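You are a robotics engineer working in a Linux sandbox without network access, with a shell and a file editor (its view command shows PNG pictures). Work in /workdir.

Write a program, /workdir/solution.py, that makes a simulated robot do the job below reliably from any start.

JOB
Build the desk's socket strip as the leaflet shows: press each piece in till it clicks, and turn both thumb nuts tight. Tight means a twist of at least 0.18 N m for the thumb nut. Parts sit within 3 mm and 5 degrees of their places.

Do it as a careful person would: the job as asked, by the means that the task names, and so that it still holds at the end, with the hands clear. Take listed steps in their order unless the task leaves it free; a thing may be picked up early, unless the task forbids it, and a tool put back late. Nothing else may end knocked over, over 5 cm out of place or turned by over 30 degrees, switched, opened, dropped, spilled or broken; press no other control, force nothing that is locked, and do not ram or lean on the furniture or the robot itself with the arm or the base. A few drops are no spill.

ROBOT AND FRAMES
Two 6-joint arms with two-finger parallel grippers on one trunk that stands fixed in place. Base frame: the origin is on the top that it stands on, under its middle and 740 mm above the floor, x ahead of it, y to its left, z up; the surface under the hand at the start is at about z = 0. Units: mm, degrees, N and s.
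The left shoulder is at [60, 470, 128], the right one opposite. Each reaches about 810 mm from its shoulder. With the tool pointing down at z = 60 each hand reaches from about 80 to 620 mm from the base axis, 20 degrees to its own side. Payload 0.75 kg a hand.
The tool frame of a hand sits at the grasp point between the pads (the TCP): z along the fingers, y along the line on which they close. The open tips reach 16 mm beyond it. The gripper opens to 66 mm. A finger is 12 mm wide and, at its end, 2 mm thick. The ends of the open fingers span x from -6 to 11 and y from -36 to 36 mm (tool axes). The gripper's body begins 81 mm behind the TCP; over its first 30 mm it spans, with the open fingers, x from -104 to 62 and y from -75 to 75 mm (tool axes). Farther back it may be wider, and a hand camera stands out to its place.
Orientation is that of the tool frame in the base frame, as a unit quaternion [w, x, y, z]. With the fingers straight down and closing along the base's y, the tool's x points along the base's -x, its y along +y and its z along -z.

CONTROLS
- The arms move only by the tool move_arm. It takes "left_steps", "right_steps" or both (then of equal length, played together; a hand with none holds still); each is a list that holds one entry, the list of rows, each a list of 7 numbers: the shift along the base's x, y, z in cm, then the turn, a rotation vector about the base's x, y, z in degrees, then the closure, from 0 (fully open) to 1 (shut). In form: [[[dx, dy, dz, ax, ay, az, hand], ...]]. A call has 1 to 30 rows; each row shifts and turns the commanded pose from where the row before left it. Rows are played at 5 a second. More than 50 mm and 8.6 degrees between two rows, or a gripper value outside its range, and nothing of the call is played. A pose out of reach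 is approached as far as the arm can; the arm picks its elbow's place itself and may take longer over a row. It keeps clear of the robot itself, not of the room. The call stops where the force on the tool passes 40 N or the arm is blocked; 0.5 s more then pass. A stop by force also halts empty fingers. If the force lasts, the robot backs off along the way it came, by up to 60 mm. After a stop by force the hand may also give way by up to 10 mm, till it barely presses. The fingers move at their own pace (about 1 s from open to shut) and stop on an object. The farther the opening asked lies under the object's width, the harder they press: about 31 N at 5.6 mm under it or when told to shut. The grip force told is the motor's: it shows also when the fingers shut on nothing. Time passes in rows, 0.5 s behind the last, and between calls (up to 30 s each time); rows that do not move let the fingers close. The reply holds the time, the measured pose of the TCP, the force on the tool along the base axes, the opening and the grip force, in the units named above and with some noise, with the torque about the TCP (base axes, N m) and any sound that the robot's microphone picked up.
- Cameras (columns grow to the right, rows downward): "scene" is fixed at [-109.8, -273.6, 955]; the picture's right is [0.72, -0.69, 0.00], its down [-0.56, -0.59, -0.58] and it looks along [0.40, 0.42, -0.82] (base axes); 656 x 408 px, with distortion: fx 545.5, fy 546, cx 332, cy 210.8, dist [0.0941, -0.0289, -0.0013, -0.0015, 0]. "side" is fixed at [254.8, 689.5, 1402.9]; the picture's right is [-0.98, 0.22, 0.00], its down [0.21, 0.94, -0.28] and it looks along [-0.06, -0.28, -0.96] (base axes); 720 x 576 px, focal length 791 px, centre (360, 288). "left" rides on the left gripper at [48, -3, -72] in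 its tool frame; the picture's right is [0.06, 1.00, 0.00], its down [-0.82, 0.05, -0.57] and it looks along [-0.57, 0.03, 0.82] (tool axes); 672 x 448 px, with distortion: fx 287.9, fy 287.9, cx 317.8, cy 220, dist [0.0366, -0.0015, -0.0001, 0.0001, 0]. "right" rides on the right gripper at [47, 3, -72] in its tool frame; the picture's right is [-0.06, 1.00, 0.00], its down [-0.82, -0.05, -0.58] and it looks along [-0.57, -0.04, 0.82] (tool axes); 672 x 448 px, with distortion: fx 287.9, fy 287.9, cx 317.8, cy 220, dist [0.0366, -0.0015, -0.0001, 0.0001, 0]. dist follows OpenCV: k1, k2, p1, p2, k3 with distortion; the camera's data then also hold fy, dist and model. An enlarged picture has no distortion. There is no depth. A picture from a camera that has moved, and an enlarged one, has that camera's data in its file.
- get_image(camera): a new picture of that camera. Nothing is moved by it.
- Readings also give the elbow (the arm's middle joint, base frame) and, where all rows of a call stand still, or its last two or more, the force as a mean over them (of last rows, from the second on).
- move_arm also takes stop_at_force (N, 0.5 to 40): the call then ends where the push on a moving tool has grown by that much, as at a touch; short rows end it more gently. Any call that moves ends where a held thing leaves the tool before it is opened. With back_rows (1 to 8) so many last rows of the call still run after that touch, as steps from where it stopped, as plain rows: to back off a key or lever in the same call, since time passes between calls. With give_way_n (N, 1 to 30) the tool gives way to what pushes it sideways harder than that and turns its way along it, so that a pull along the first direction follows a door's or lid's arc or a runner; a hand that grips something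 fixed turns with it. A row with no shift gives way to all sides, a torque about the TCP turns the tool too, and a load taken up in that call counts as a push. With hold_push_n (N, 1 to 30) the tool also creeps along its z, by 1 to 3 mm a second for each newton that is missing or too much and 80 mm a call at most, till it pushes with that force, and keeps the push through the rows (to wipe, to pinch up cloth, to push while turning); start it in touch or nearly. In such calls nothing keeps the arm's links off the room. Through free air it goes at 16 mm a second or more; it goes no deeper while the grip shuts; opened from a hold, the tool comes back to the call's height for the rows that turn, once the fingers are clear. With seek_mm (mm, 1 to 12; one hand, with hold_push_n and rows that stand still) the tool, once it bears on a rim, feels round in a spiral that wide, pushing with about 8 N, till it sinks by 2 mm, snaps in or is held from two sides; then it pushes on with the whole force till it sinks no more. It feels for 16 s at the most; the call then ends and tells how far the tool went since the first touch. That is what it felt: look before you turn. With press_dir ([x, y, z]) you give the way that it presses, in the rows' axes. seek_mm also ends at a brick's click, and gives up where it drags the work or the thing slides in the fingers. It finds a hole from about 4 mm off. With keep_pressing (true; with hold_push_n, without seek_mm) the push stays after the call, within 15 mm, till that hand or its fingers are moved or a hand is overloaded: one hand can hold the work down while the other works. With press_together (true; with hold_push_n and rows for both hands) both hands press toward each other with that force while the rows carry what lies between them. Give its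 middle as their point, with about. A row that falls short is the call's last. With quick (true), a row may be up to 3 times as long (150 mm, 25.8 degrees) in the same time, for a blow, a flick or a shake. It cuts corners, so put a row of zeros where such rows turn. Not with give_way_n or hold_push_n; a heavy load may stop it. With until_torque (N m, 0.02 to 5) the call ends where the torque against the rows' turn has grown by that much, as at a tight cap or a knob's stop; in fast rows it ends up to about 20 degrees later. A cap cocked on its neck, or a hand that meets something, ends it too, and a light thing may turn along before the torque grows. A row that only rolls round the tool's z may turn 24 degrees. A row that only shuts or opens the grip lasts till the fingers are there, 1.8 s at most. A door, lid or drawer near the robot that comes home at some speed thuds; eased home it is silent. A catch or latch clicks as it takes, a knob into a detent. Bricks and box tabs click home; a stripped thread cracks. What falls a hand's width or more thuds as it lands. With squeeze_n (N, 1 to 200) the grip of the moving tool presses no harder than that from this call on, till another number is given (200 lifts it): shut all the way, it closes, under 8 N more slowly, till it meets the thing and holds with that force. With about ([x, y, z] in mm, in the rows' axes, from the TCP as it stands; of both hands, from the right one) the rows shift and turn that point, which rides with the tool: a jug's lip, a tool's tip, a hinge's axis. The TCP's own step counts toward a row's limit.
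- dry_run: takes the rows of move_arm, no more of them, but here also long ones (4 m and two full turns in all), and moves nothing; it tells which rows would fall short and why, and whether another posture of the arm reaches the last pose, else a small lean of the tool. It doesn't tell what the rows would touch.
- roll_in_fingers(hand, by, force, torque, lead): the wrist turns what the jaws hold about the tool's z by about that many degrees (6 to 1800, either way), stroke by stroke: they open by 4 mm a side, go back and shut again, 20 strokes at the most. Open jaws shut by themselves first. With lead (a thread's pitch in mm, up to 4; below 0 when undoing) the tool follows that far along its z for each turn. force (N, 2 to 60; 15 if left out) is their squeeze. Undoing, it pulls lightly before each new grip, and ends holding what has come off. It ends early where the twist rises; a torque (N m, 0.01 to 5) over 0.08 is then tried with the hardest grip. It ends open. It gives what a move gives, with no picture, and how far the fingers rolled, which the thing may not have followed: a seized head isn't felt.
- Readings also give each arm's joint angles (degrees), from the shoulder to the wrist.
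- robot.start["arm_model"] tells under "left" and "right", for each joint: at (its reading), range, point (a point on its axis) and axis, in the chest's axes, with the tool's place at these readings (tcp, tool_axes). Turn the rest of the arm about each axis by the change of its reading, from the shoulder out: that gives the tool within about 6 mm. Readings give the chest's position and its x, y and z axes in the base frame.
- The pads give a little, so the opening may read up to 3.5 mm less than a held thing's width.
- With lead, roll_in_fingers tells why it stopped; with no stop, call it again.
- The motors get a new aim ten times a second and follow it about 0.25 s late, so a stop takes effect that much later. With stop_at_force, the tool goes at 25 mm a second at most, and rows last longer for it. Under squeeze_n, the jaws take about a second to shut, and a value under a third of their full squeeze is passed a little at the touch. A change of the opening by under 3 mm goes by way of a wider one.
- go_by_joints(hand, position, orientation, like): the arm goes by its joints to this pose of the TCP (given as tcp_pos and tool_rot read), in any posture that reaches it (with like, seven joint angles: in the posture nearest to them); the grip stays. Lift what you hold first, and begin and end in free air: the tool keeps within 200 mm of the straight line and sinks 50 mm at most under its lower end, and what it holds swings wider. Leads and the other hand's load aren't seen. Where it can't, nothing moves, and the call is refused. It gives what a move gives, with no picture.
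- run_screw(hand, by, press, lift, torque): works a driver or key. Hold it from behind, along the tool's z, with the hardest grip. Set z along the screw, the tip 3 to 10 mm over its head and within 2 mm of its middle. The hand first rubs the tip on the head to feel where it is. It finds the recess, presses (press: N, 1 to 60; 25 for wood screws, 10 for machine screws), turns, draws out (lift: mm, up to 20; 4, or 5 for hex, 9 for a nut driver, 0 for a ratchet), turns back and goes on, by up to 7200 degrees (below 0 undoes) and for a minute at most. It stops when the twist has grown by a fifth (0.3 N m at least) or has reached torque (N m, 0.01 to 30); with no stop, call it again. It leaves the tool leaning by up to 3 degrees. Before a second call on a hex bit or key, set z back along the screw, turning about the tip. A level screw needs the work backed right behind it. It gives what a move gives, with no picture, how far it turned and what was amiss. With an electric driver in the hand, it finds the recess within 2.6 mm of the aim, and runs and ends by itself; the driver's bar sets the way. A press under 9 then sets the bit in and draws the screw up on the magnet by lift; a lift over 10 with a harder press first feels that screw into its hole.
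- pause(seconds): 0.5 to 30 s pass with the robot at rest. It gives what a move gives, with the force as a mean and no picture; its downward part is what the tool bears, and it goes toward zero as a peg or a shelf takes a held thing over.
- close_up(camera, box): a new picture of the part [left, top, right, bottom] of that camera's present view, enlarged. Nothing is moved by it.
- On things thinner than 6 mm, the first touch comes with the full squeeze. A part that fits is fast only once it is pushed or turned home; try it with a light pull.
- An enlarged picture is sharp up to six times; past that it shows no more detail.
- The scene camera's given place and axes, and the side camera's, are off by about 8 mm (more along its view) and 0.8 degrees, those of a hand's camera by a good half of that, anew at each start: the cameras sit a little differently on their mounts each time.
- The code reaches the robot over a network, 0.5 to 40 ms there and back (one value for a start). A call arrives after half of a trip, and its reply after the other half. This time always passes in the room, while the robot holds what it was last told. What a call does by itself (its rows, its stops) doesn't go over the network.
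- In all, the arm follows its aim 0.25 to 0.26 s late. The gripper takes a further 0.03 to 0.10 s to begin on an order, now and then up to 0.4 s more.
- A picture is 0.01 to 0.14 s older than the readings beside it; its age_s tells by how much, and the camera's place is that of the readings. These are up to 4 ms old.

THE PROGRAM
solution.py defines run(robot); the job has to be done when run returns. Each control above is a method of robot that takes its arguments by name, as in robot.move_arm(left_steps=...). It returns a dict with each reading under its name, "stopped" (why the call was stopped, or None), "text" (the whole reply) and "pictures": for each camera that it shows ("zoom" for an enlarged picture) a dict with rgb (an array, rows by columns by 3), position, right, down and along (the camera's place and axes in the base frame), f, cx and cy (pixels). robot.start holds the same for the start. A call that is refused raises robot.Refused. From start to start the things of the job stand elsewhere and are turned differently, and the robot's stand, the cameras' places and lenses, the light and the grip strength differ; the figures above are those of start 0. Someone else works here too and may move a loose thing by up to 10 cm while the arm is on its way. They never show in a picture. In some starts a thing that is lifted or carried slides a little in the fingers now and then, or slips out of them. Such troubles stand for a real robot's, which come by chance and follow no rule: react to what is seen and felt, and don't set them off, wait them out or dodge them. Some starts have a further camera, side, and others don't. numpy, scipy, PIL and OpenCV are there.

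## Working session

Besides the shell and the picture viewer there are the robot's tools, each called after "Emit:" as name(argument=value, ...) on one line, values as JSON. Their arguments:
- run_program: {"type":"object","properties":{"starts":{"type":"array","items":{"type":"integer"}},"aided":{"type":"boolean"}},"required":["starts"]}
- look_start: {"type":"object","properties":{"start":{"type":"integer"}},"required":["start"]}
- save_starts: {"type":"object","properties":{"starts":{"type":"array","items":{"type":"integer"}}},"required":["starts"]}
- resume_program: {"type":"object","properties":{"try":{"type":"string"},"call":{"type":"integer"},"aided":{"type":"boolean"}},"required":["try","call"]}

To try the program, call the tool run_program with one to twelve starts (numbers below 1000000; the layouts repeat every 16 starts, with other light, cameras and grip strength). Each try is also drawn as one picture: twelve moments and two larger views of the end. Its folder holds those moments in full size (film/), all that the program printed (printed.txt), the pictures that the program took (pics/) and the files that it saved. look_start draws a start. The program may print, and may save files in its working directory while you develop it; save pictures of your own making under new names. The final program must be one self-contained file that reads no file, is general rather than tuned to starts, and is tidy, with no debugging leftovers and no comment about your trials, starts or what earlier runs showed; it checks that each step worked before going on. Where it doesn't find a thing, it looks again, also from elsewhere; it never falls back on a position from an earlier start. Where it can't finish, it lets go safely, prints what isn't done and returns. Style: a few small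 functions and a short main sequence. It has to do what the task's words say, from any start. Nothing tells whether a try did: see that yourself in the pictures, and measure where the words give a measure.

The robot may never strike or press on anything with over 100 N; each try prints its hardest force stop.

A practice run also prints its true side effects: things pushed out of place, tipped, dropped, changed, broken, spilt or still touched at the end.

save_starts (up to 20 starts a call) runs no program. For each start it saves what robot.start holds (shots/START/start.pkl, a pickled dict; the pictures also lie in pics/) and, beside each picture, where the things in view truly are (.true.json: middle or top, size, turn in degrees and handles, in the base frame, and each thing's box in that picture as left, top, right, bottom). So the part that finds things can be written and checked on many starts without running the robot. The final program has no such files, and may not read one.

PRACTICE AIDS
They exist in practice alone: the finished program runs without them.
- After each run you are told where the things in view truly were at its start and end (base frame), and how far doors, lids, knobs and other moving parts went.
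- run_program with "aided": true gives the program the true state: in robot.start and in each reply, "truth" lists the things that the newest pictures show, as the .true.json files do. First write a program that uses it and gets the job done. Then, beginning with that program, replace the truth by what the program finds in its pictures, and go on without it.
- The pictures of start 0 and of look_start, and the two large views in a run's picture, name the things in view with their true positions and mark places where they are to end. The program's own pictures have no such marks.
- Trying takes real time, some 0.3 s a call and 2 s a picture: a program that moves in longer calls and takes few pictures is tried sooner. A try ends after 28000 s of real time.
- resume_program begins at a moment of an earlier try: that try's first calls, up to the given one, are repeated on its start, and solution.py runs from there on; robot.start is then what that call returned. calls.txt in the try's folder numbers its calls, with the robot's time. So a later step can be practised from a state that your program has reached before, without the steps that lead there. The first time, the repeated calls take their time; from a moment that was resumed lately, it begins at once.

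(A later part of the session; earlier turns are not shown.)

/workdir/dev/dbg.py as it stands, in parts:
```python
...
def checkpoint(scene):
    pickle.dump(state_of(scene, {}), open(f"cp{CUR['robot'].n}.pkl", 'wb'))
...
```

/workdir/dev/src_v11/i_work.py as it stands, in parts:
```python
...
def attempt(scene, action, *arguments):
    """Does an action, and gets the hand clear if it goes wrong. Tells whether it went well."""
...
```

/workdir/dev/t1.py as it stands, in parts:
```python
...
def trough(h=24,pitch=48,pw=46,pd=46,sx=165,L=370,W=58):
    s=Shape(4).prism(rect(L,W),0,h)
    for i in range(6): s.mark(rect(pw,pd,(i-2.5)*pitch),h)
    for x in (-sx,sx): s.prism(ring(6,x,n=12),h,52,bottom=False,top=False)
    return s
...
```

View /workdir/runs/047_start238/film.png

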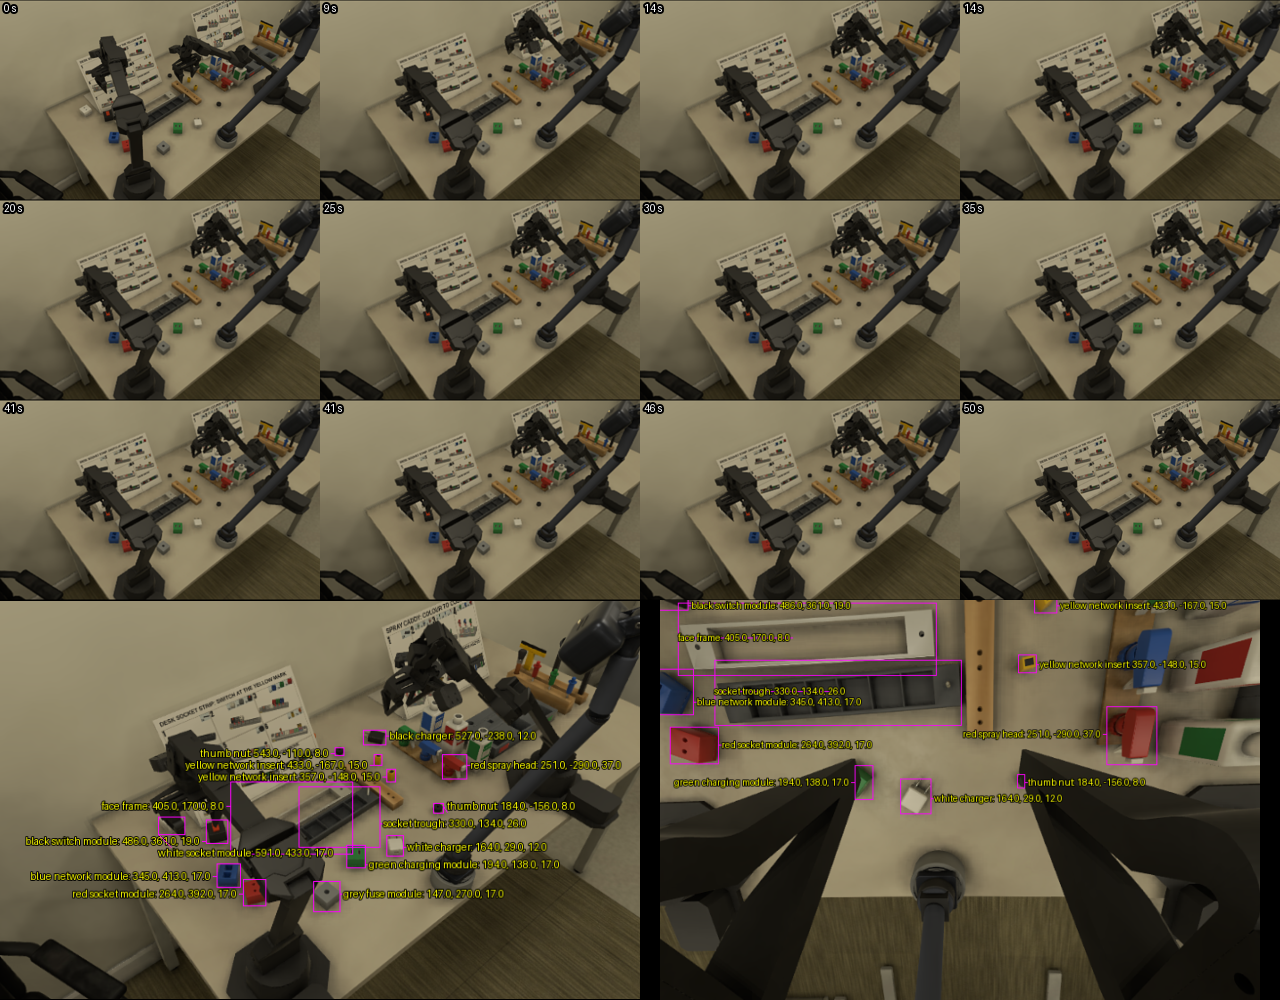

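```bash
cd /workdir && cat src/f_plan.py src/g_look.py
```

```text
# ---------------------------------------------------------------- moving without touching anything

def room(scene, arm, tools, gap, ignoring=(), load=None):
    """For each tool pose, how far the hand, the forearm and the points `load` stay from everything else."""
    balls = hand_balls(round(gap))
    if load is not None:
        balls = np.r_[balls, level(load, 0)]
    frames = arm.chain(arm.solve(tools))
    elbow, wrist = frames[2][:, None, :3, 3], frames[4][:, None, :3, 3]
    forearm = wrist + np.linspace(0.2, 1, 7)[:, None] * (elbow - wrist)
    points = np.concatenate([apply(tools, balls[:, :3]), forearm], 1)
    radii = np.r_[balls[:, 3], [32] * 7] + np.zeros(points.shape[:2])
    free = np.minimum(points[..., 2] - radii + 1, 40)
    for shape, at in scene.obstacles(*ignoring) + scene.unknown:
        corners = apply(at, shape.corners)
        reach = radii[..., None] + 40
        near = ((points > corners.min(0) - reach) & (points < corners.max(0) + reach)).all(2)
        if near.any():
            free[near] = np.minimum(free[near], shape.distance(apply(inv(at), points[near])) - radii[near])
    jutting = [0, 6, 10, 13, 14]
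    own = norm(points[:, jutting, None] - forearm[:, None], axis=3) - radii[:, jutting, None] - 25
    return np.minimum(free.min(1), own.min((1, 2)))


def load_points(part, grasp):
    """Points on a held part's edges, in the tool frame."""
    return apply(inv(grasp), np.r_[part.shape.corners, part.shape.edges[::4, :3]])


def raised(arm, tool, height, pull):
    """The posture with the tool lifted to a height, and drawn toward the shoulder as far as that needs."""
    inward = unit((arm.shoulder - tool[:3, 3]) * [1, 1, 0])
    for extra in range(0, 200, 20):
        joints = arm.joints_for(pose(place=inward * (pull + extra) + UP * max(height - tool[2, 3], 0)) @ tool)
        if joints[2] > 12:
            break
    return np.clip(joints, arm.LIMITS[0] - 4, arm.LIMITS[1] + 4)


def sweep_through(arm, stops):
    """Postures, one a row, that ease from each stop to the next."""
    path = []
    for start, end in zip(stops, stops[1:]):
        step = step_to(arm.chain(end)[5], arm.chain(start)[5])
        count = 1.4 * max(norm(step[:3]) / 38, norm(step[3:]) / 7.5, abs(end - start).max() / 9)
        if count > 0.05:
            shares = (1 - np.cos(np.linspace(0, np.pi, int(count) + 3)[1:])) / 2
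            path += list(start + shares[:, None] * (end - start))
    return np.array(path or stops[-1:])


def travel(scene, arm, goal):
    """Takes the tool to a pose in free air, on the lowest way that keeps clear of everything."""
    load = load_points(arm.held, arm.grasp) if arm.held else None
    start, end, best = arm.tool, arm.joints_for(goal), (-np.inf, None)
    for height, pull in [(0, 0)] + [(height, pull) for pull in (0, 80) for height in (90, 120, 160, 220, 300)]:
        stops = [arm.joints, raised(arm, start, height, pull), raised(arm, goal, height, pull), end]
        path = sweep_through(arm, stops if height else stops[::3])
        checked = np.linspace(np.r_[[arm.joints], path[:-1]], path, 2, endpoint=False, axis=1).reshape(-1, 6)
        tools = np.array([arm.tool_at(joints) for joints in [*checked, end]])
        free = room(scene, arm, tools, max(arm.gap, 66 * (1 - arm.closure)), [arm.held], load)
        need = [free[k] + 0.15 * norm(tools[:, :3, 3] - tools[k, :3, 3], axis=1) - 2 for k in (0, -1)]
        spare = (free - np.minimum(np.minimum(*need), 18)).min()
        best = max(best, (spare, path), key=lambda option: option[0])
        if spare >= 0:
            break
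    if best[0] < -8:
        raise Trouble(f"there is no clear way for the {arm.side} hand")
    arm.follow(best[1])


def park(scene, arm):
    """Takes the arm out of the way, over to its own side."""
    goal = pose(place=arm.shoulder + [250, 0, 130]) @ turn("y", 180)
    if norm(goal[:3, 3] - arm.tool[:3, 3]) > 40:
        travel(scene, arm, goal)


def take_turn(scene, arm):
    scene.active = arm
    for other in scene.arms:
        if other is not arm:
            park(scene, other)


def view_from(scene, arm, target, eyes, wide=None, points=None):
    """A picture of the target from the first of these places that the camera can get to, or None.

    Its long side is laid along `wide` where possible, and it is enlarged on `points`, if these are given.
    """
    ray = pose(place=arm.lens.camera[:3, 3]) @ turn("y", -18)
    for eye in eyes:
        x, y, z = unit(np.subtract(target, eye))
        aimed = pose(place=eye) @ turn("z", np.degrees(np.arctan2(y, x))) @ turn("y", np.degrees(np.arccos(z)))
        tools = aimed @ turn("z", np.arange(0, 360, 15)) @ inv(ray)
        cost = arm.ease(tools) + abs(arm.solve(tools) - arm.joints).max(1) / 40
        cost += 0 if wide is None else 12 * (1 - (tools[:, :3, 1] @ wide) ** 2)
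        cost[room(scene, arm, tools, 66) < 20] = np.inf
        if np.isfinite(cost.min()):
            take_turn(scene, arm)
            if not arm.held and room(scene, arm, arm.tool[None], 66) > 3:
                arm.grip(66, wait=False)
            travel(scene, arm, tools[cost.argmin()])
            return scene.snap(arm, points)
    return None


# ---------------------------------------------------------------- looking for things

def overview(scene):
    """Pictures of the whole table from both hands, each time from somewhat other places."""
    views, aside = [], (0, 50, -50)[scene.surveys % 3]
    scene.surveys += 1
    for arm, lanes in zip(scene.arms[::-1], ((-110,), (130, 420))):
        spots = [(x, y + aside, (0, 1, 0)) for y in lanes for x in (310, 130, 520)[::1 if y < 300 else -1]]
        for x, y, wide in spots + [(300, lanes[0] + 115, (1, 0, 0))]:
            over = np.clip(x + aside, 190, 400), y if wide[1] else arm.shoulder[1] / 2
            eyes = [(over[0] + dx, over[1] + dy, z)
                    for z in (420, 380, 340) for dx in (0, 40, -40) for dy in (0, 60, -60)]
            views.append(view_from(scene, arm, (x, y, 0), eyes, wide))
    return [view for view in views if view]


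def leaflet_offset(scene, views):
    """How far left of the block the middle of the big leaflet is. Its paper is bluer than the table."""
    offsets, paper, seen = np.arange(-200, 750, 3), 0, 0
    slope = scene.block.pose[:3, 3] + [(161 + 0.65 * z, y, z) for y in offsets for z in range(26, 98, 12)]
    for view in views:
        scene.face(view, None)
        shown = view.sees(slope).reshape(len(offsets), -1)
        paper += (shown * np.clip(-view.read(view.project(slope))[0, :, 2], 0, 0.07).reshape(shown.shape)).sum(1)
        seen += shown.sum(1)
    return offsets[np.convolve(paper / np.maximum(seen, 1), np.repeat([-1, 1, -1], [10, 141, 10]), "same").argmax()]


def take_stock(scene, views):
    """Finds what is missing, the long and the brightly coloured things first."""
    order = "block trough frame red green blue yellow switch grey socket black white nut orange".split()
    for thing in sorted(scene.things, key=lambda thing: [word in thing.name for word in order].index(True)):
        if thing.missing and scene.find(thing, views) and thing is scene.block and scene.unknown:
            scene.fixtures.append((furniture_shape(leaflet_offset(scene, views)), pose(place=thing.pose[:3, 3])))
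            scene.unknown = []
    for dark, pale in (scene.parts[1:3], scene.parts[:-3:-1]):  # these pairs differ mainly in how light they are
        if (not any(part.missing or part.pose is None for part in (dark, pale))
                and np.median(dark.lights) > np.median(pale.lights)):
            for part, at, lights in ((dark, pale.pose, pale.lights), (pale, dark.pose, dark.lights)):
                scene.put(part, at)
                part.lights = lights


def nearest_first(scene, place):
    return sorted(scene.arms, key=lambda arm: norm(arm.shoulder - place) - 150 * (arm is scene.active))


def look_around(scene, thing, closely=False):
    """Views from three sides of where a thing was last. Close ones are enlarged on it, unless it is long."""
    place, views, wide, points, height = thing.pose[:3, 3], [], None, None, 255
    if thing.long:
        wide, height = thing.pose[:3, 0], 275
    elif closely:
        points, height = place + np.r_[level(rect(90, 90), -45), level(rect(90, 90), 45)], 150
    for bearing in np.array([0, 120, 240]) + 50 * (scene.surveys + len(thing.refuted) + closely * thing.long):
        eyes = [place + apply(turn("z", bearing + off), [out, 0, up])[0]
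                for out, up in ((130, height), (60, height + 20), (60, height + 70)) for off in (0, 40, -40)]
        tries = (view_from(scene, arm, place, eyes, wide, points) for arm in nearest_first(scene, place))
        views.append(next(filter(None, tries), None))
    return [view for view in views if view]


def search(scene, thing):
    """Looks for a thing: around where it was last, and failing that all over the table. If it fell, looks closer."""
    last = thing.pose
    views = [] if last is None else look_around(scene, thing)
    for view in views:
        scene.track_neighbours(view, thing)
    if not (views and scene.find(thing, views)):
        take_stock(scene, overview(scene))
    if thing.missing:
        thing.tumbled, thing.refuted = thing in scene.parts, []
        raise Trouble(f"the {thing.name} was not found")
    if thing.tumbled and not scene.study(thing, look_around(scene, thing, closely=True)):
        thing.refute()
        thing.pose = last
    if thing.long and last is not None and thing.pose[:3, 2] @ (last[:3, 2] + UP / 2) < 0:
        thing.pose = thing.pose @ turn("x", 180)  # from afar, the two sides of the face frame look alike


def find_yellow_end(scene):
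    """Turns the trough's frame so that its x points away from the yellow mark."""
    trough, mark = scene.trough, np.array([[x, -29.3, z] for x in range(-178, -154, 4) for z in (-2, 1, 4)])
    for away, height in ((110, 190), (150, 150), (80, 230)):
        ways = [np.eye(4), turn("z", 180)]
        for way in sorted(ways, key=lambda way: apply(trough.pose @ way, mark)[0, 0]):
            target = apply(trough.pose @ way, mark.mean(0))[0]
            eyes = apply(trough.pose @ way, [(x, -29 - away, height) for x in (-140, -100, -180, -40)])
            views = (view_from(scene, arm, target, eyes) for arm in nearest_first(scene, target))
            view = next(filter(None, views), None)
            if view and scene.track(view, trough):
                scene.face(view, trough)
                points = apply(trough.pose @ way, mark)
                if (likeness(view.read(view.project(points))[0], "yellow") * view.sees(points)).mean() > 0.35:
                    trough.pose, trough.oriented = trough.pose @ way, True
                    return
    trough.refute()
    raise Trouble("the trough's yellow mark was not seen")
```

```bash
cd /workdir && cat src/i_work.py
```

```text
# ---------------------------------------------------------------- handling the parts

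def sight(scene, view, thing, in_view=True):
    """Brings up to date where a thing is. It has to be at its place, and as a rule in the view."""
    seen = scene.track(view, thing, enough=0.3)
    if not seen and (in_view or seen is not None):
        thing.refute(tumbled=bool(thing.refuted) and thing in scene.parts)
        thing.unseen_from.append(view.tool)
        raise Trouble(f"the {thing.name} is not where it was")


def rise(arm, height=45):
    if not arm.held and abs(arm.tool[2, 1]) > 0.3 and arm.tool[2, 3] < 100:
        arm.glide(lifted(arm.tool, 30), pace=4)
    goal = shift(z=height) @ arm.tool
    for _ in range(3):
        if arm.tool[2, 3] < min(goal[2, 3] - height / 3, 130):
            arm.glide(goal)


def fetch(scene, part):
    """Picks a part up, unless a close look at it calls for a new plan."""
    part.tries += 1
    if part.tries % 5 == 0:
        return part.refute(tumbled=True)
    arm, index = choose_grasp(scene, part)
    grasp, width = part.grasps[index], part.widths[index]
    # Grasps like this one lose favour, so that another is chosen if it fails.
    part.ranks += part.tries * (norm((part.grasps - grasp)[:, :3, :3], axis=(1, 2)) < 0.6)
    take_turn(scene, arm)
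    arm.grip(width + 14, wait=False)
    travel(scene, arm, lifted(part.pose @ grasp))
    for heights in ((25, 6), (3, 0)):
        planned, outline = part.pose, part.shape.corners + 30 * unit(part.shape.corners)
        view = scene.snap(arm, None if heights[1] else apply(planned, outline))
        sight(scene, view, part)
        if heights[1]:
            scene.track_neighbours(view, part)
        miss = step_to(part.pose, planned)
        if norm(miss[:3]) > 8 or norm(miss[3:]) > 16 or room(scene, arm, part.pose[None] @ grasp, arm.gap, [part]) < -3:
            return None if heights[1] else rise(arm)
        if heights[1]:
            arm.glide(*[lifted(part.pose @ grasp, height) for height in heights])
    if arm.inch(part.pose @ grasp, 1) > 7:
        raise Trouble(f"the fingers did not get down around the {part.name}")
    arm.grip(0)
    if abs(arm.gap + 1.5 - width) > 4:
        raise Trouble(f"the fingers did not close on the {part.name}")
    arm.held, arm.grasp, arm.width, arm.pickup, arm.misses = part, grasp, width, arm.tool, 0
    part.pose, part.tries, part.refuted = None, 0, []
    rise(arm)


def check_hold(scene, arm):
    """Measures how the part sits in the fingers, where it may have slid or swung. Gives the view that was used."""
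    part, view, fits = arm.held, scene.snap(arm), []
    scene.face(view, part)
    axes = np.kron(np.eye(2), view.tool[:3, :3])
    for slide, tries, angles in ((3, 3, (-6, 0, 6)), (8, 6, range(-16, 17, 2) if part.long else range(-48, 49, 6))):
        if not any(fit.score > 0.8 for fit in fits):
            slid = view.tool @ pose(place=PAD) @ turn("y", sorted(angles, key=abs)) @ pose(place=-PAD) @ inv(arm.grasp)
            doubt = axes @ spread(slide / (1 + part.long), 0.6, slide, 1, 3, 1) @ axes.T
            fit = locate(view, part.shape, slid, doubt, tries)
            fits += [fit] * bool(convincing(fit) or fit and fit.score > 0.68)
    if not fits or arm.empty:
        arm.misses += 1
        raise Trouble(f"the {part.name} does not sit in the fingers as it should")
    slipped = fits[-1].score > fits[0].score + 0.15 and fits[-1].merit > fits[0].merit + 1.3
    arm.grasp = inv(fits[-1 if slipped else 0].pose) @ view.tool
    if part.long and abs(arm.grasp[2, 2]) > 0.7:
        check_far_hole(scene, arm)
    return view


def check_far_hole(scene, arm):
    """Measures by its far hole how the face frame sits lengthwise in the fingers. A countersink shows its back."""
    seen_side = turn("x", 180 * (arm.grasp[2, 2] > 0))
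    hole = arm.tool @ inv(arm.grasp) @ seen_side @ shift(-STUD * np.sign(arm.grasp[0, 0]), 0, 8.2)
    view, axes = scene.snap(arm, apply(hole, level(rect(60, 40), 0))), np.kron(np.eye(2), hole[:3, :3])
    scene.face(view, arm.held)
    fits = [locate(view, hole_shape(size), [hole], axes @ spread(6, 2, 0.1, 0.1, 0.1, 0.1) @ axes.T)
            for size in (7.8, 10.8)]
    fit = max(filter(None, fits), key=lambda fit: fit.score, default=None)
    if fit and fit.score > 0.7 and fit.share > 0.9:
        face_down = fit is fits[1] and arm.held.tumbled
        arm.grasp = turn("x", 180 * face_down) @ shift((inv(fit.pose) @ hole)[0, 3]) @ seen_side @ arm.grasp


def let_go(scene, arm, opening):
    part = arm.held
    scene.put(part, arm.tool @ inv(arm.grasp), spread(2, 2, 2, 2, 2, 2))
    arm.held = None
    arm.grip(arm.width + opening)
    rise(arm)


def set_down(scene, arm, at):
    """Puts the held part on the table. The face frame is stood on edge by lowering it on the opening fingers."""
    part, hanging = arm.held, arm.held.long and 80 < tilt(at) < 110
    travel(scene, arm, shift(z=25) @ at @ arm.grasp)
    check_hold(scene, arm)
    arm.glide(shift(z=0 if hanging else 4) @ at @ arm.grasp, pace=6)
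    if not hanging:
        arm.press(2)
    let_go(scene, arm, 60 if hanging else 14)
    scene.put(part, at, spread(2, 2, 0.2, 0.1, 0.1, 2))
    part.tumbled = part.tumbled or abs(at[2, 2] - part.rests[0][2, 2]) > 0.5
    part.missing = part.long and 20 < tilt(at) < 160


def put_back(scene, arm):
    """Lowers the held part to where it was taken from, however it sits in the fingers."""
    part = arm.held
    travel(scene, arm, shift(z=45) @ arm.pickup)
    arm.glide(shift(z=18) @ arm.pickup)
    arm.press(2)
    let_go(scene, arm, 14)
    part.missing = part.tumbled = True


def deliver(scene, arm):
    """Takes the held part to its seat, or to a stopover if the grasp does not suit the seat."""
    part = arm.held
    take_turn(scene, arm)
    if arm.misses < 3:
        check_hold(scene, arm)
        (cost,), (seat,) = seat_options(scene, arm, part, arm.grasp[None], np.array([arm.width]), slack=3)
        if cost > RELAY + 8:
            other_cost, at = stopover_option(scene, arm, part, arm.grasp, arm.width, *stopovers(scene, part))
            if other_cost < cost:
                return set_down(scene, arm, at)
        if np.isfinite(cost):
            return install(scene, arm, seat)
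    put_back(scene, arm)


# ---------------------------------------------------------------- fitting the parts

NUT_GRASP = shift(z=13) @ turn("x", 180)  # once the nut is down, the fingertips just clear the face frame


def line_up(scene, arm, seat):
    """Brings the held part to just above the mouth of its seat."""
    part, trough = arm.held, scene.trough
    travel(scene, arm, trough.pose @ shift(z=part.entry + 24) @ seat @ arm.grasp)
    for height, move in ((12, arm.glide), (5, arm.inch), (2, arm.inch)):
        sight(scene, check_hold(scene, arm), trough, in_view=height < 12)
        if 180 - tilt(seat @ arm.grasp) > part.lean + 8:
            raise Trouble(f"the {part.name} has slid in the fingers")
        move(trough.pose @ shift(z=part.entry + height) @ seat @ arm.grasp)


def press_in(scene, arm, seat):
    """Presses the held part into its seat and checks that it has gone in."""
    part, trough, clicks = arm.held, scene.trough, arm.clicks

    def inside():
        at = inv(trough.pose @ seat) @ arm.tool @ inv(arm.grasp)
        highest = at[2, 3] + abs(at[2, 0]) * STUD * part.long
        return norm(at[:2, 3]) < 7 and highest < part.entry * (0.5 if part.clicks else 0.75)

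    arm.inch(trough.pose @ shift(z=part.entry - 5) @ seat @ arm.grasp, 1.5)
    arm.press(5)
    if part.long:
        check_hold(scene, arm)
    if part.clicks or not inside():
        arm.press(15 if part.clicks else 8, seek_mm=3 + arm.misses)
    if arm.clicks <= clicks:
        scene.track(check_hold(scene, arm), trough)
        if not inside():
            arm.misses += 1
            if part.long:  # lifted askew, it would jam on a stud
                arm.glide(trough.pose @ shift(z=part.entry + 5) @ seat @ arm.grasp, pace=4)
            raise Trouble(f"the {part.name} did not go in")


def install(scene, arm, seat):
    part = arm.held
    line_up(scene, arm, seat)
    press_in(scene, arm, seat)
    part.seat, part.turned = seat, 0
    let_go(scene, arm, 8)
    if part.name == "thumb nut" and height_in_seat(scene, part) > part.entry:
        part.seat = None
        raise Trouble("the thumb nut is not on its stud")


def hover_over(scene, part, grasps, gap):
    """Takes the better placed hand to above the best of these poses in the trough's frame, and gives both."""
    tools = shift(z=4) @ scene.trough.pose @ grasps
    costs = np.array([grip_cost(scene, arm, part, tools, gap) + 2 * (arm is not scene.active) for arm in scene.arms])
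    if np.isinf(costs.min()):
        raise Trouble(f"neither hand can get onto the {part.name}")
    side, index = np.unravel_index(costs.argmin(), costs.shape)
    arm = scene.arms[side]
    take_turn(scene, arm)
    arm.grip(gap, wait=False)
    travel(scene, arm, shift(z=22) @ tools[index])
    return arm, grasps[index]


def come_down(scene, arm, grasp):
    """Lowers the hand to a pose in the trough's frame."""
    arm.glide(shift(z=5) @ scene.trough.pose @ grasp, pace=5)
    arm.inch(scene.trough.pose @ grasp, 1)


def push_home(scene, part, force):
    """Pushes on the top of a part in its seat with the fingertips."""
    top = part.seat @ shift(z=part.shape.pieces[0][:, 2].max() + 3)
    grasps = np.concatenate([top @ part.twins @ turn("y", 180 + lean) @ shift(-PAD[0], 0, -16)
                             for lean in (0, -15, 15)])
    arm, grasp = hover_over(scene, part, grasps, part.span)
    raised_by = 0 if part.fitted else np.clip(step_to(part.pose, scene.trough.pose @ part.seat)[2], 0, part.entry)
    sight(scene, scene.snap(arm), scene.trough)
    come_down(scene, arm, shift(z=raised_by) @ grasp)
    arm.press(8)
    if clicks_owing(scene) > 0:
        arm.press(force)
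    rise(arm)


def clicks_owing(scene):
    return sum(part.clicks and part.seat is not None for part in scene.parts) - sum(arm.clicks for arm in scene.arms)


def latch(scene, part):
    """While a click is owing, pushes on the part, and once that is down on the others, which may have sprung out."""
    seated = sorted((each for each in scene.parts if each.clicks and each.seat is not None),
                    key=lambda each: norm(each.seat[:3, 3] - part.seat[:3, 3]))
    for each, force in [(part, 24)] + [(each, 30) for each in seated]:
        if clicks_owing(scene) > 0 and (each is part or height_in_seat(scene, part) < 2.5):
            attempt(scene, push_home, each, force)
    return clicks_owing(scene) <= 0


def grip_nut(scene, arm, nut):
    """Takes a new grip on a nut with the wrist wound back. Gives how far the nut stands up, as seen and as reckoned."""
    arm.roll(-162 - arm.joints[5], 22)
    arm.roll(12, 6)
    heights = [height_in_seat(scene, nut), max(7 - nut.turned / 360, 0)]
    height, angle = max(np.mean(heights, where=np.isfinite(heights)), 0), heading(inv(scene.trough.pose) @ arm.tool)
    come_down(scene, arm, pose(place=nut.seat[:3, 3] + height * UP) @ turn("z", angle) @ NUT_GRASP)
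    arm.grip(0)
    if abs(arm.gap + 1.5 - nut.widths[0]) > 2.5:
        if np.isinf(heights[0]) and (arm.gap < 15 or not nut.turned):
            nut.seat = None
        raise Trouble("the fingers did not close on the thumb nut")
    return height


def stroke(scene, arm, nut):
    """Turns a nut on by one sweep of the wrist, slowly once it resists. Gives the twist that it bore when down.

    A nut that resists while it still stands high has caught askew, and is turned back.
    """
    height, twists = grip_nut(scene, arm, nut), [0]
    if not arm.roll(265, 12, until_torque=0.2) and arm.twist < 0.16:
        nut.turned += 265
    elif height > 3:
        arm.roll(-166 - arm.joints[5], 8)
    else:
        while len(twists) < 17 and twists[-1] < TWIST:
            arm.roll(2.5, 3)
            twists.append(arm.twist)
    arm.grip(40)
    rise(arm, 27)
    return max(twists)


def tighten(scene, nut):
    """Runs a nut down its stud till it bears the full twist, or nearly that if the fingers keep slipping."""
    arm, _ = hover_over(scene, nut, nut.seat @ nut.twins @ NUT_GRASP, 40)
    if not any(stroke(scene, arm, nut) >= TWIST * (1 if count < 11 else 0.8) for count in range(15)):
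        raise Trouble("the thumb nut is not tight yet")
    rise(arm)


def height_in_seat(scene, part):
    """Measures in a picture how far a part stands up from its seat; infinite if it is not there."""
    view = scene.snap(scene.active)
    sight(scene, view, scene.trough)
    scene.face(view, part)
    guesses = [scene.trough.pose @ shift(z=height) @ part.seat for height in range(0, part.entry, 4)]
    fit = locate(view, part.shape, guesses, spread(0.5, 0.5, 3, 1, 1, 1))
    if not convincing(fit):
        part.missing = part.tumbled = True
        return np.inf
    scene.put(part, fit.pose, spread(2, 2, 2, 2, 2, 2))
    return step_to(fit.pose, guesses[0])[2]


def fasten(scene, part):
    """Makes a part fast that stands in its seat."""
    fast = part.clicks and latch(scene, part)
    if part.name == "thumb nut":
        tighten(scene, part)
        fast = True
    if height_in_seat(scene, part) > 2.5 and not fast:
        part.seat = None
        raise Trouble(f"the {part.name} is not down in its seat")
    scene.settle(part)
    scene.active.clicks += clicks_owing(scene)


# ---------------------------------------------------------------- the job

def recover(scene, arm):
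    """After trouble: notes a lost part, lets go of anything gripped by mistake and lifts the hand."""
    arm.send([np.zeros(6)] * 2)
    if arm.held and arm.empty:
        part, arm.held = arm.held, None
        at = arm.tool @ inv(arm.grasp)
        scene.put(part, pose(at[:3, :3], scene.perch(part, *at[:2, 3])))
        part.missing = part.tumbled = True
    if not arm.held and arm.closure == 1:
        arm.grip(arm.gap + 10)
    rise(arm)


def next_step(scene, part):
    holders = [arm for arm in scene.arms if arm.held]
    if scene.unknown or scene.trough.missing:
        search(scene, scene.block if scene.unknown else scene.trough)
    elif not scene.trough.oriented:
        find_yellow_end(scene)
    elif holders:
        deliver(scene, holders[0])
    elif part.seat is not None:
        fasten(scene, part)
    elif part.missing:
        search(scene, part)
    else:
        fetch(scene, part)


def attempt(scene, action, *arguments):
    """Does an action, and gets the hand clear if it goes wrong. Tells whether it went well."""
    try:
        action(scene, *arguments)
        return True
    except (Trouble, ValueError, scene.arms[0].robot.Refused) as trouble:
        print(f"Trouble: {trouble}.")
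        if action is not recover and scene.active:
            attempt(scene, recover, scene.active)
        return False


def fit_part(scene, part):
    patience = 60
    while patience > 0 and not part.fitted:
        patience -= 1 if attempt(scene, next_step, part) else 3
    return part.fitted


def run(robot):
    scene = Scene(robot)
    finished = all(fit_part(scene, part) for part in scene.parts)
    for arm in scene.arms:
        if arm.held:
            attempt(scene, put_back, arm)
        attempt(scene, park, arm)
    left = ", ".join(part.name for part in scene.parts if not part.fitted)
    print("The socket strip is built." if finished else f"Not fitted: {left}.")
```

```bash
cd /workdir && cat dev/dbg.py dev/cfg_survey.py dev/build.sh; python3 -c "
import pickle
s=pickle.load(open('shots/238/start.pkl','rb'))
for k,v in s.items():
    if k not in('pictures','arm_model','text','truth'): print(k,v)
print(s['arm_model']['right'])
"; ls runs/047_start238 runs/047_start238/pics; ls shots
```

```text
# ---- development only
import pickle, time, traceback, sys
np.set_printoptions(suppress=True, linewidth=200, precision=1)
cv2.setNumThreads(1)
LOG = open('log.txt', 'w'); CUR = {}
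def log(*a): print(*a, file=LOG, flush=True)
def brief(r, side, twist=False):
    other = 'right' if side == 'left' else 'left'
    return ' | '.join(l for l in r['text'].split('\n') if not l.startswith(other) and not any(k in l for k in ('tcp_pos', 'tool_rot', 'joint', 'elbow', 'chest', 'contact_force', 'stops so far', 'finger_force', 'wrist_torque' if not twist else 'XX'))).replace('; the commanded pose is now the measured one', '').replace(' (the readings are from after the stop)', '').replace(side + '_', '').replace(f'the {side} tool went since the first touch', 'went').replace('it sank and bears again, or is held from two sides', 'sank').replace(f' ({side} hand)', '')
class Recorder:
    def __init__(s, robot):
        s.robot, s.start, s.Refused, s.n, s.t = robot, robot.start, robot.Refused, 0, 0
        s.f = open('calls.pkl', 'wb'); pickle.dump({k: v for k, v in robot.start.items()}, s.f)
    def __getattr__(s, name):
        def call(**kw):
            r = getattr(s.robot, name)(**kw); s.n += 1; s.t = r.get('t', s.t)
            slim = dict(r); slim['pictures'] = {k: {**p, 'rgb': cv2.imencode('.png', p['rgb'])[1]} for k, p in r.get('pictures', {}).items()}
            pickle.dump((name, kw, slim), s.f); s.f.flush()
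            if name != 'close_up' and (r.get('stopped') or 'heard' in r or kw.get('hold_push_n', 0) > 1 or name != 'move_arm'):
                log(f'  #{s.n}', {k: v for k, v in kw.items() if k in ('hold_push_n', 'seek_mm', 'until_torque')} or '', brief(r, kw.get('hand') or ('left' if 'left_steps' in kw else 'right'), 'until_torque' in kw))
            return r
        return call
def state_of(o, memo):
    if id(o) in memo: return memo[id(o)]
    if isinstance(o, Recorder): return ('@robot',)
    if isinstance(o, (Scene, Arm, Thing, Shape, View)):
        memo[id(o)] = r = ['@obj', type(o).__name__, {}]
        r[2].update({k: state_of(v, memo) for k, v in o.__dict__.items() if k != 'tone'}); return r
    if isinstance(o, dict): return ('@dict', [(state_of(k, memo), state_of(v, memo)) for k, v in o.items()])
    if type(o) in (list, tuple):
        memo[id(o)] = r = ['@' + type(o).__name__, []]; r[1] += [state_of(v, memo) for v in o]; return r
    return o
def object_of(o, memo):
    if not isinstance(o, (list, tuple)): return o
    if id(o) in memo: return memo[id(o)]
    if o[0] == '@robot': return CUR['robot']
    if o[0] == '@dict': return {object_of(k, memo): object_of(v, memo) for k, v in o[1]}
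    if o[0] == '@obj':
        memo[id(o)] = r = object.__new__(globals()[o[1]]); r.__dict__.update({k: object_of(v, memo) for k, v in o[2].items()}); return r
    if o[0] == '@tuple': return tuple(object_of(v, memo) for v in o[1])
    memo[id(o)] = r = []; r += [object_of(v, memo) for v in o[1]]; return r
def checkpoint(scene):
    pickle.dump(state_of(scene, {}), open(f"cp{CUR['robot'].n}.pkl", 'wb'))
def show(view, items, name):
    im = (255 * np.clip(np.exp(view.tone[..., :1] + np.dstack([-view.tone[..., 2] * 2 / 3, view.tone[..., 2] / 3 - view.tone[..., 1] / 2, view.tone[..., 2] / 3 + view.tone[..., 1] / 2])) * .5, 0, 1) ** .7).astype(np.uint8).copy()
    for (sh, T), col in zip(items, ((255, 0, 255), (0, 255, 255), (255, 255, 0))):
        for u in view.project(apply(T, edges_seen(view, sh, T)[0])): cv2.circle(im, tuple((u * 16).astype(int)), 10, col, -1, cv2.LINE_AA, 4)
    cv2.imwrite(name, im, [cv2.IMWRITE_JPEG_QUALITY, 85])
_locate = locate
def locate(view, shape, guesses, doubt, tries=3):
    f = _locate(view, shape, guesses, doubt, tries)
    if not CUR.get('quiet') and f and f.score and hasattr(view, 'arm'):
        CUR['k'] = CUR.get('k', 0) + 1; name = f"f{CUR['robot'].n:03d}_{CUR['k']}.jpg"; show(view, [(shape, f.pose)], name)
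        who = ([t.name for t in CUR['scene'].things if t.shape is shape] + [f'hole{shape.radius:.0f}'])[0]
        log(f'     {name} {who} s{f.score:.2f} c{f.colour:.2f} sh{f.share:.2f} m{f.merit:.1f}', step_to(f.pose, guesses[0]))
    return f
def where(t): return f'{t.name} ' + ('?' if t.pose is None else f'{t.pose[:3, 3]} yaw {np.degrees(np.arctan2(t.pose[1, 0], t.pose[0, 0])):.0f} tilt {tilt(t.pose):.0f}') + ' MISSING' * bool(t.missing)
_find = Scene.find
def find(self, thing, views, *a):
    CUR['quiet'] = 1; r = _find(self, thing, views, *a); CUR['quiet'] = 0; log('  find', where(thing)); return r
Scene.find = find
_study = Scene.study
def study(self, thing, views):
    CUR['quiet'] = 1; r = _study(self, thing, views); CUR['quiet'] = 0; log('  study', r, where(thing), round(thing.merit, 1))
    for k, view in enumerate(views): self.face(view, thing); show(view, [(thing.shape, thing.pose)], f"s{CUR['robot'].n:03d}_{k}.jpg")
    return r
Scene.study = study
def trace(name, after=None):
    inner = globals()[name]
    def outer(scene, *a):
        log(f" {name} #{CUR['robot'].n} t={CUR['robot'].t}", *[x.side if isinstance(x, Arm) else where(x) for x in a if isinstance(x, (Arm, Thing))])
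        try: r = inner(scene, *a)
        except Exception as e:
            if not hasattr(e, 'told'): e.told = 1; log(f"!! #{CUR['robot'].n}", repr(e))
            raise
        if after: log('   ->', after(scene, r, *a))
        return r
    globals()[name] = outer
for name in 'search set_down put_back push_home tighten recover find_yellow_end'.split(): trace(name)
trace('fetch', lambda s, r, p: [(a.side, 'width', a.width, 'gap', a.gap, 'lean', round(180 - tilt(a.tool))) for a in s.arms if a.held])
trace('line_up', lambda s, r, a, seat: (step_to(inv(s.trough.pose) @ a.tool @ inv(a.grasp), seat), 'lean', round(180 - tilt(a.tool))))
trace('press_in', lambda s, r, a, seat: (step_to(inv(s.trough.pose) @ a.tool @ inv(a.grasp), seat), 'clicks', a.clicks))
trace('height_in_seat', lambda s, r, p: ('sits', p.name, round(r, 1), step_to(inv(s.trough.pose) @ p.pose, p.seat)))
trace('grip_nut', lambda s, r, a, n: ('height', round(r, 1), 'gap', a.gap))
trace('stroke', lambda s, r, a, n, *x: (round(r, 2), s.trough.pose[:2, 3]))
_next = next_step
def next_step(scene, part):
    CUR['scene'] = scene; checkpoint(scene); log(f"== cp{CUR['robot'].n} cpu={time.process_time():.0f} {part.name}")
    if UPTO and scene.parts.index(part) >= UPTO: part.fitted = True; return
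    _next(scene, part)
def patch(scene):
    for t in scene.things: t.refuted = getattr(t, 'refuted', []); t.merit = 0; t.unseen_from = getattr(t, 'unseen_from', []); t.tumbled = getattr(t, 'tumbled', getattr(t, 'dropped', False))
    for old, new in zip(scene.parts, job_parts()):
        for k, v in new.__dict__.items():
            if k not in ('pose', 'missing', 'tumbled', 'lights', 'refuted', 'seat', 'seats', 'fitted', 'turned', 'merit') or not hasattr(old, k): setattr(old, k, v)
    for t in scene.things: t.oriented = getattr(t, 'oriented', t is scene.trough and getattr(scene, 'oriented', False))
    scene.trough.shape = trough_shape(); scene.fixtures[0] = robot_shape(), np.eye(4)
    for p in scene.parts:
        if p.fitted: scene.trough.shape.add(p.shape, p.seat)
    for arm in scene.arms:
        if CUR['robot']: arm.take({**CUR['robot'].start, 'heard': None})
        arm.dead_ends = getattr(arm, 'dead_ends', np.zeros((0, 6)))
        if not hasattr(arm, 'clicks'): arm.clicks = sum(p.clicks and p.fitted for p in scene.parts) * (arm is scene.active)
_run, _Scene = run, Scene
def run(robot):
    CUR['robot'] = robot = Recorder(robot)
    if RESUME:
        robot.n = int(RESUME.split('cp')[-1][:-4]); scene = object_of(pickle.load(open(RESUME, 'rb')), {})
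        patch(scene)
        Scene.__init__ = lambda self, robot: self.__dict__.update(scene.__dict__)
    try: _run(robot)
    except Exception: log(traceback.format_exc()); raise
    log('END', robot.n, robot.t)
RESUME=None; UPTO=None
def fit_part(scene, part):
    for _ in range(3):
        if not scene.trough.oriented: attempt(scene, next_step, part)
    checkpoint(scene); print('oriented', scene.trough.oriented, [t.name for t in scene.things if t.missing]); scene.parts = []
    return False
#!/bin/sh
# usage: build.sh [extra files]
cd /workdir; cat src/[a-y]_*.py > solution.py; for f in "$@"; do cat $f >> solution.py; done; python3 -m py_compile solution.py && wc -l solution.py
stopped None
t 0.0
left_tcp_pos [347.2, 373.7, 321.0]
left_tool_rot [-0.005, 0.0, 1.0, 0.002]
left_contact_force [0.0, -0.4, 0.0]
left_wrist_torque [0.01, -0.02, 0.02]
left_finger_gap 65.9
left_finger_force 0.1
left_joint angles [18.6, -7.8, 0.0, 80.8, 0.0, 107.6, 18.5]
left_elbow [79.0, 463.5, 430.3]
right_tcp_pos [290.0, 9.6, 216.2]
right_tool_rot [-0.001, 0.0, 1.0, -0.003]
right_contact_force [-0.7, -0.2, 0.3]
right_wrist_torque [-0.02, -0.02, -0.02]
right_finger_gap 66.0
right_finger_force 0.0
right_joint angles [64.4, 51.0, 0.0, 10.0, 0.0, 119.3, 64.3]
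right_elbow [177.0, -225.9, 272.4]
chest position [0.1, 0.2, 127.9]
chest axes [[1.0, 0.0, 0.0], [0.0, 1.0, 0.0], [0.0, 0.0, 1.0]]
{'at': [64.38, 50.99, 0.0, 10.02, 0.03, 119.33, 64.3], 'range': [[-175.0, 175.0], [-104.0, 70.0], [0.0, 0.0], [2.0, 178.0], [-175.0, 175.0], [-105.0, 126.0], [-175.0, 175.0]], 'point': [[60.0, -470.0, -48.0], [60.0, -470.0, 0.0], [60.0, -470.0, 0.0], [177.0, -226.0, 142.6], [252.7, -68.3, 239.5], [290.5, 10.6, 288.0], [290.2, 10.1, 183.2]], 'axis': [[0.0, 0.0, 1.0], [-0.9017, 0.4324, 0.0], [0.0, 0.0, 0.0], [-0.9017, 0.4324, 0.0], [0.3783, 0.7887, 0.4846], [-0.9018, 0.4322, 0.0004], [-0.003, -0.0052, -1.0]], 'slides': [False, False, False, False, False, False, False], 'tcp': [290.0, 9.6, 88.2], 'tool_axes': [[-1.0, -0.0007, 0.0022], [-0.0007, 1.0, -0.0052], [-0.0022, -0.0052, -1.0]]}
runs/047_start238:
calls.txt
film
film.png
pics
printed.txt
solution.py

runs/047_start238/pics:
000_left.json
000_left.png
000_right.json
000_right.png
000_scene.json
000_scene.png
000_side.json
000_side.png
001_zoom.json
001_zoom.png
002_zoom.json
002_zoom.png
007_zoom.json
007_zoom.png
0
10
11
12
13
14
174
186
2
238
3
4
5
6
7
8
9
```

```bash
cd /workdir && ls runs/047_start238/film; cat runs/047_start238/pics/007_zoom.json; cat > dev/cfg_one.py <<'EOF'
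RESUME=None; UPTO=None
def fit_part(scene, part):
    for _ in range(2):
        if not scene.trough.oriented: attempt(scene, next_step, part)
    checkpoint(scene); print('oriented', scene.trough.oriented, [t.name for t in scene.things if t.missing]); scene.parts = []
    return False
EOF
dev/build.sh dev/dbg.py dev/cfg_one.py
```

```text
00_0s.png
01_9s.png
02_14s.png
03_14s.png
04_20s.png
05_25s.png
06_30s.png
07_35s.png
08_41s.png
09_41s.png
10_46s.png
11_50s.png
{"position": [329.4, -61.2, 422.9], "right": [-0.055, -0.9984, -0.0031], "down": [-0.9624, 0.0522, 0.2666], "along": [-0.266, 0.0176, -0.9638], "f": 293.9, "cx": 324.9, "cy": 220.0, "age_s": 0.032}1889 solution.py
```

Emit:
run_program(starts=[238], aided=true)

```text
start 238: the program ran to its end; ended at 19 s after 13 calls; force stops 0; side effects: none; picture: runs/049_start238/film.png
truly, at the start (base frame, mm): socket trough middle [330.0, 134.0, 26.0], turned 92.0 degrees; face frame middle [405.0, 170.0, 8.0], turned -90.0 degrees; black switch module middle [486.0, 361.0, 19.0], turned 69.0 degrees; grey fuse module middle [147.0, 270.0, 17.0], turned 95.0 degrees; white socket module middle [591.0, 433.0, 17.0], turned 5.0 degrees; red socket module middle [264.0, 392.0, 17.0], turned -22.0 degrees; green charging module middle [194.0, 138.0, 17.0], turned -42.0 degrees; blue network module middle [345.0, 413.0, 17.0], turned -42.0 degrees; thumb nut middle [184.0, -156.0, 8.0], turned 125.0 degrees; yellow network insert middle [357.0, -148.0, 15.0], turned -172.0 degrees; thumb nut middle [543.0, -110.0, 8.0], turned 150.0 degrees; yellow network insert middle [433.0, -167.0, 15.0], turned -60.0 degrees; white charger middle [164.0, 29.0, 12.0], turned -125.0 degrees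; black charger middle [527.0, -238.0, 12.0], turned -60.0 degrees; orange fuse carrier middle [639.0, -83.0, 15.0], turned -139.0 degrees; red spray head middle [251.0, -290.0, 37.0], turned -90.0 degrees
truly, at the end (base frame, mm): socket trough middle [330.0, 134.0, 26.0], turned 92.0 degrees; face frame middle [405.0, 170.0, 8.0], turned -90.0 degrees; black switch module middle [486.0, 361.0, 19.0], turned 69.0 degrees; grey fuse module middle [147.0, 270.0, 17.0], turned 95.0 degrees; white socket module middle [591.0, 433.0, 17.0], turned 5.0 degrees; red socket module middle [264.0, 392.0, 17.0], turned -22.0 degrees; green charging module middle [194.0, 138.0, 17.0], turned -42.0 degrees; blue network module middle [345.0, 413.0, 17.0], turned -42.0 degrees; thumb nut middle [184.0, -156.0, 8.0], turned 125.0 degrees; yellow network insert middle [357.0, -148.0, 15.0], turned -172.0 degrees; thumb nut middle [543.0, -110.0, 8.0], turned 150.0 degrees; yellow network insert middle [433.0, -167.0, 15.0], turned -60.0 degrees; white charger middle [164.0, 29.0, 12.0], turned -125.0 degrees; black charger middle [527.0, -238.0, 12.0], turned -60.0 degrees; orange fuse carrier middle [639.0, -83.0, 15.0], turned -139.0 degrees; red spray head middle [251.0, -290.0, 37.0], turned -90.0 degrees
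Trouble: the right arm was stopped: stopped in row 9 (right hand): the arm was blocked; the commanded pose is now the measured one.
Trouble: the right arm fell short.
oriented False ['block', 'trough', 'black switch module', 'grey fuse module', 'white socket module', 'red socket module', 'green charging module', 'blue network module', 'face frame', 'thumb nut', 'thumb nut', 'yellow network insert', 'yellow network insert', 'orange fuse carrier', 'white charger', 'black charger']
Trouble: the right arm fell short.
Not fitted: .
```

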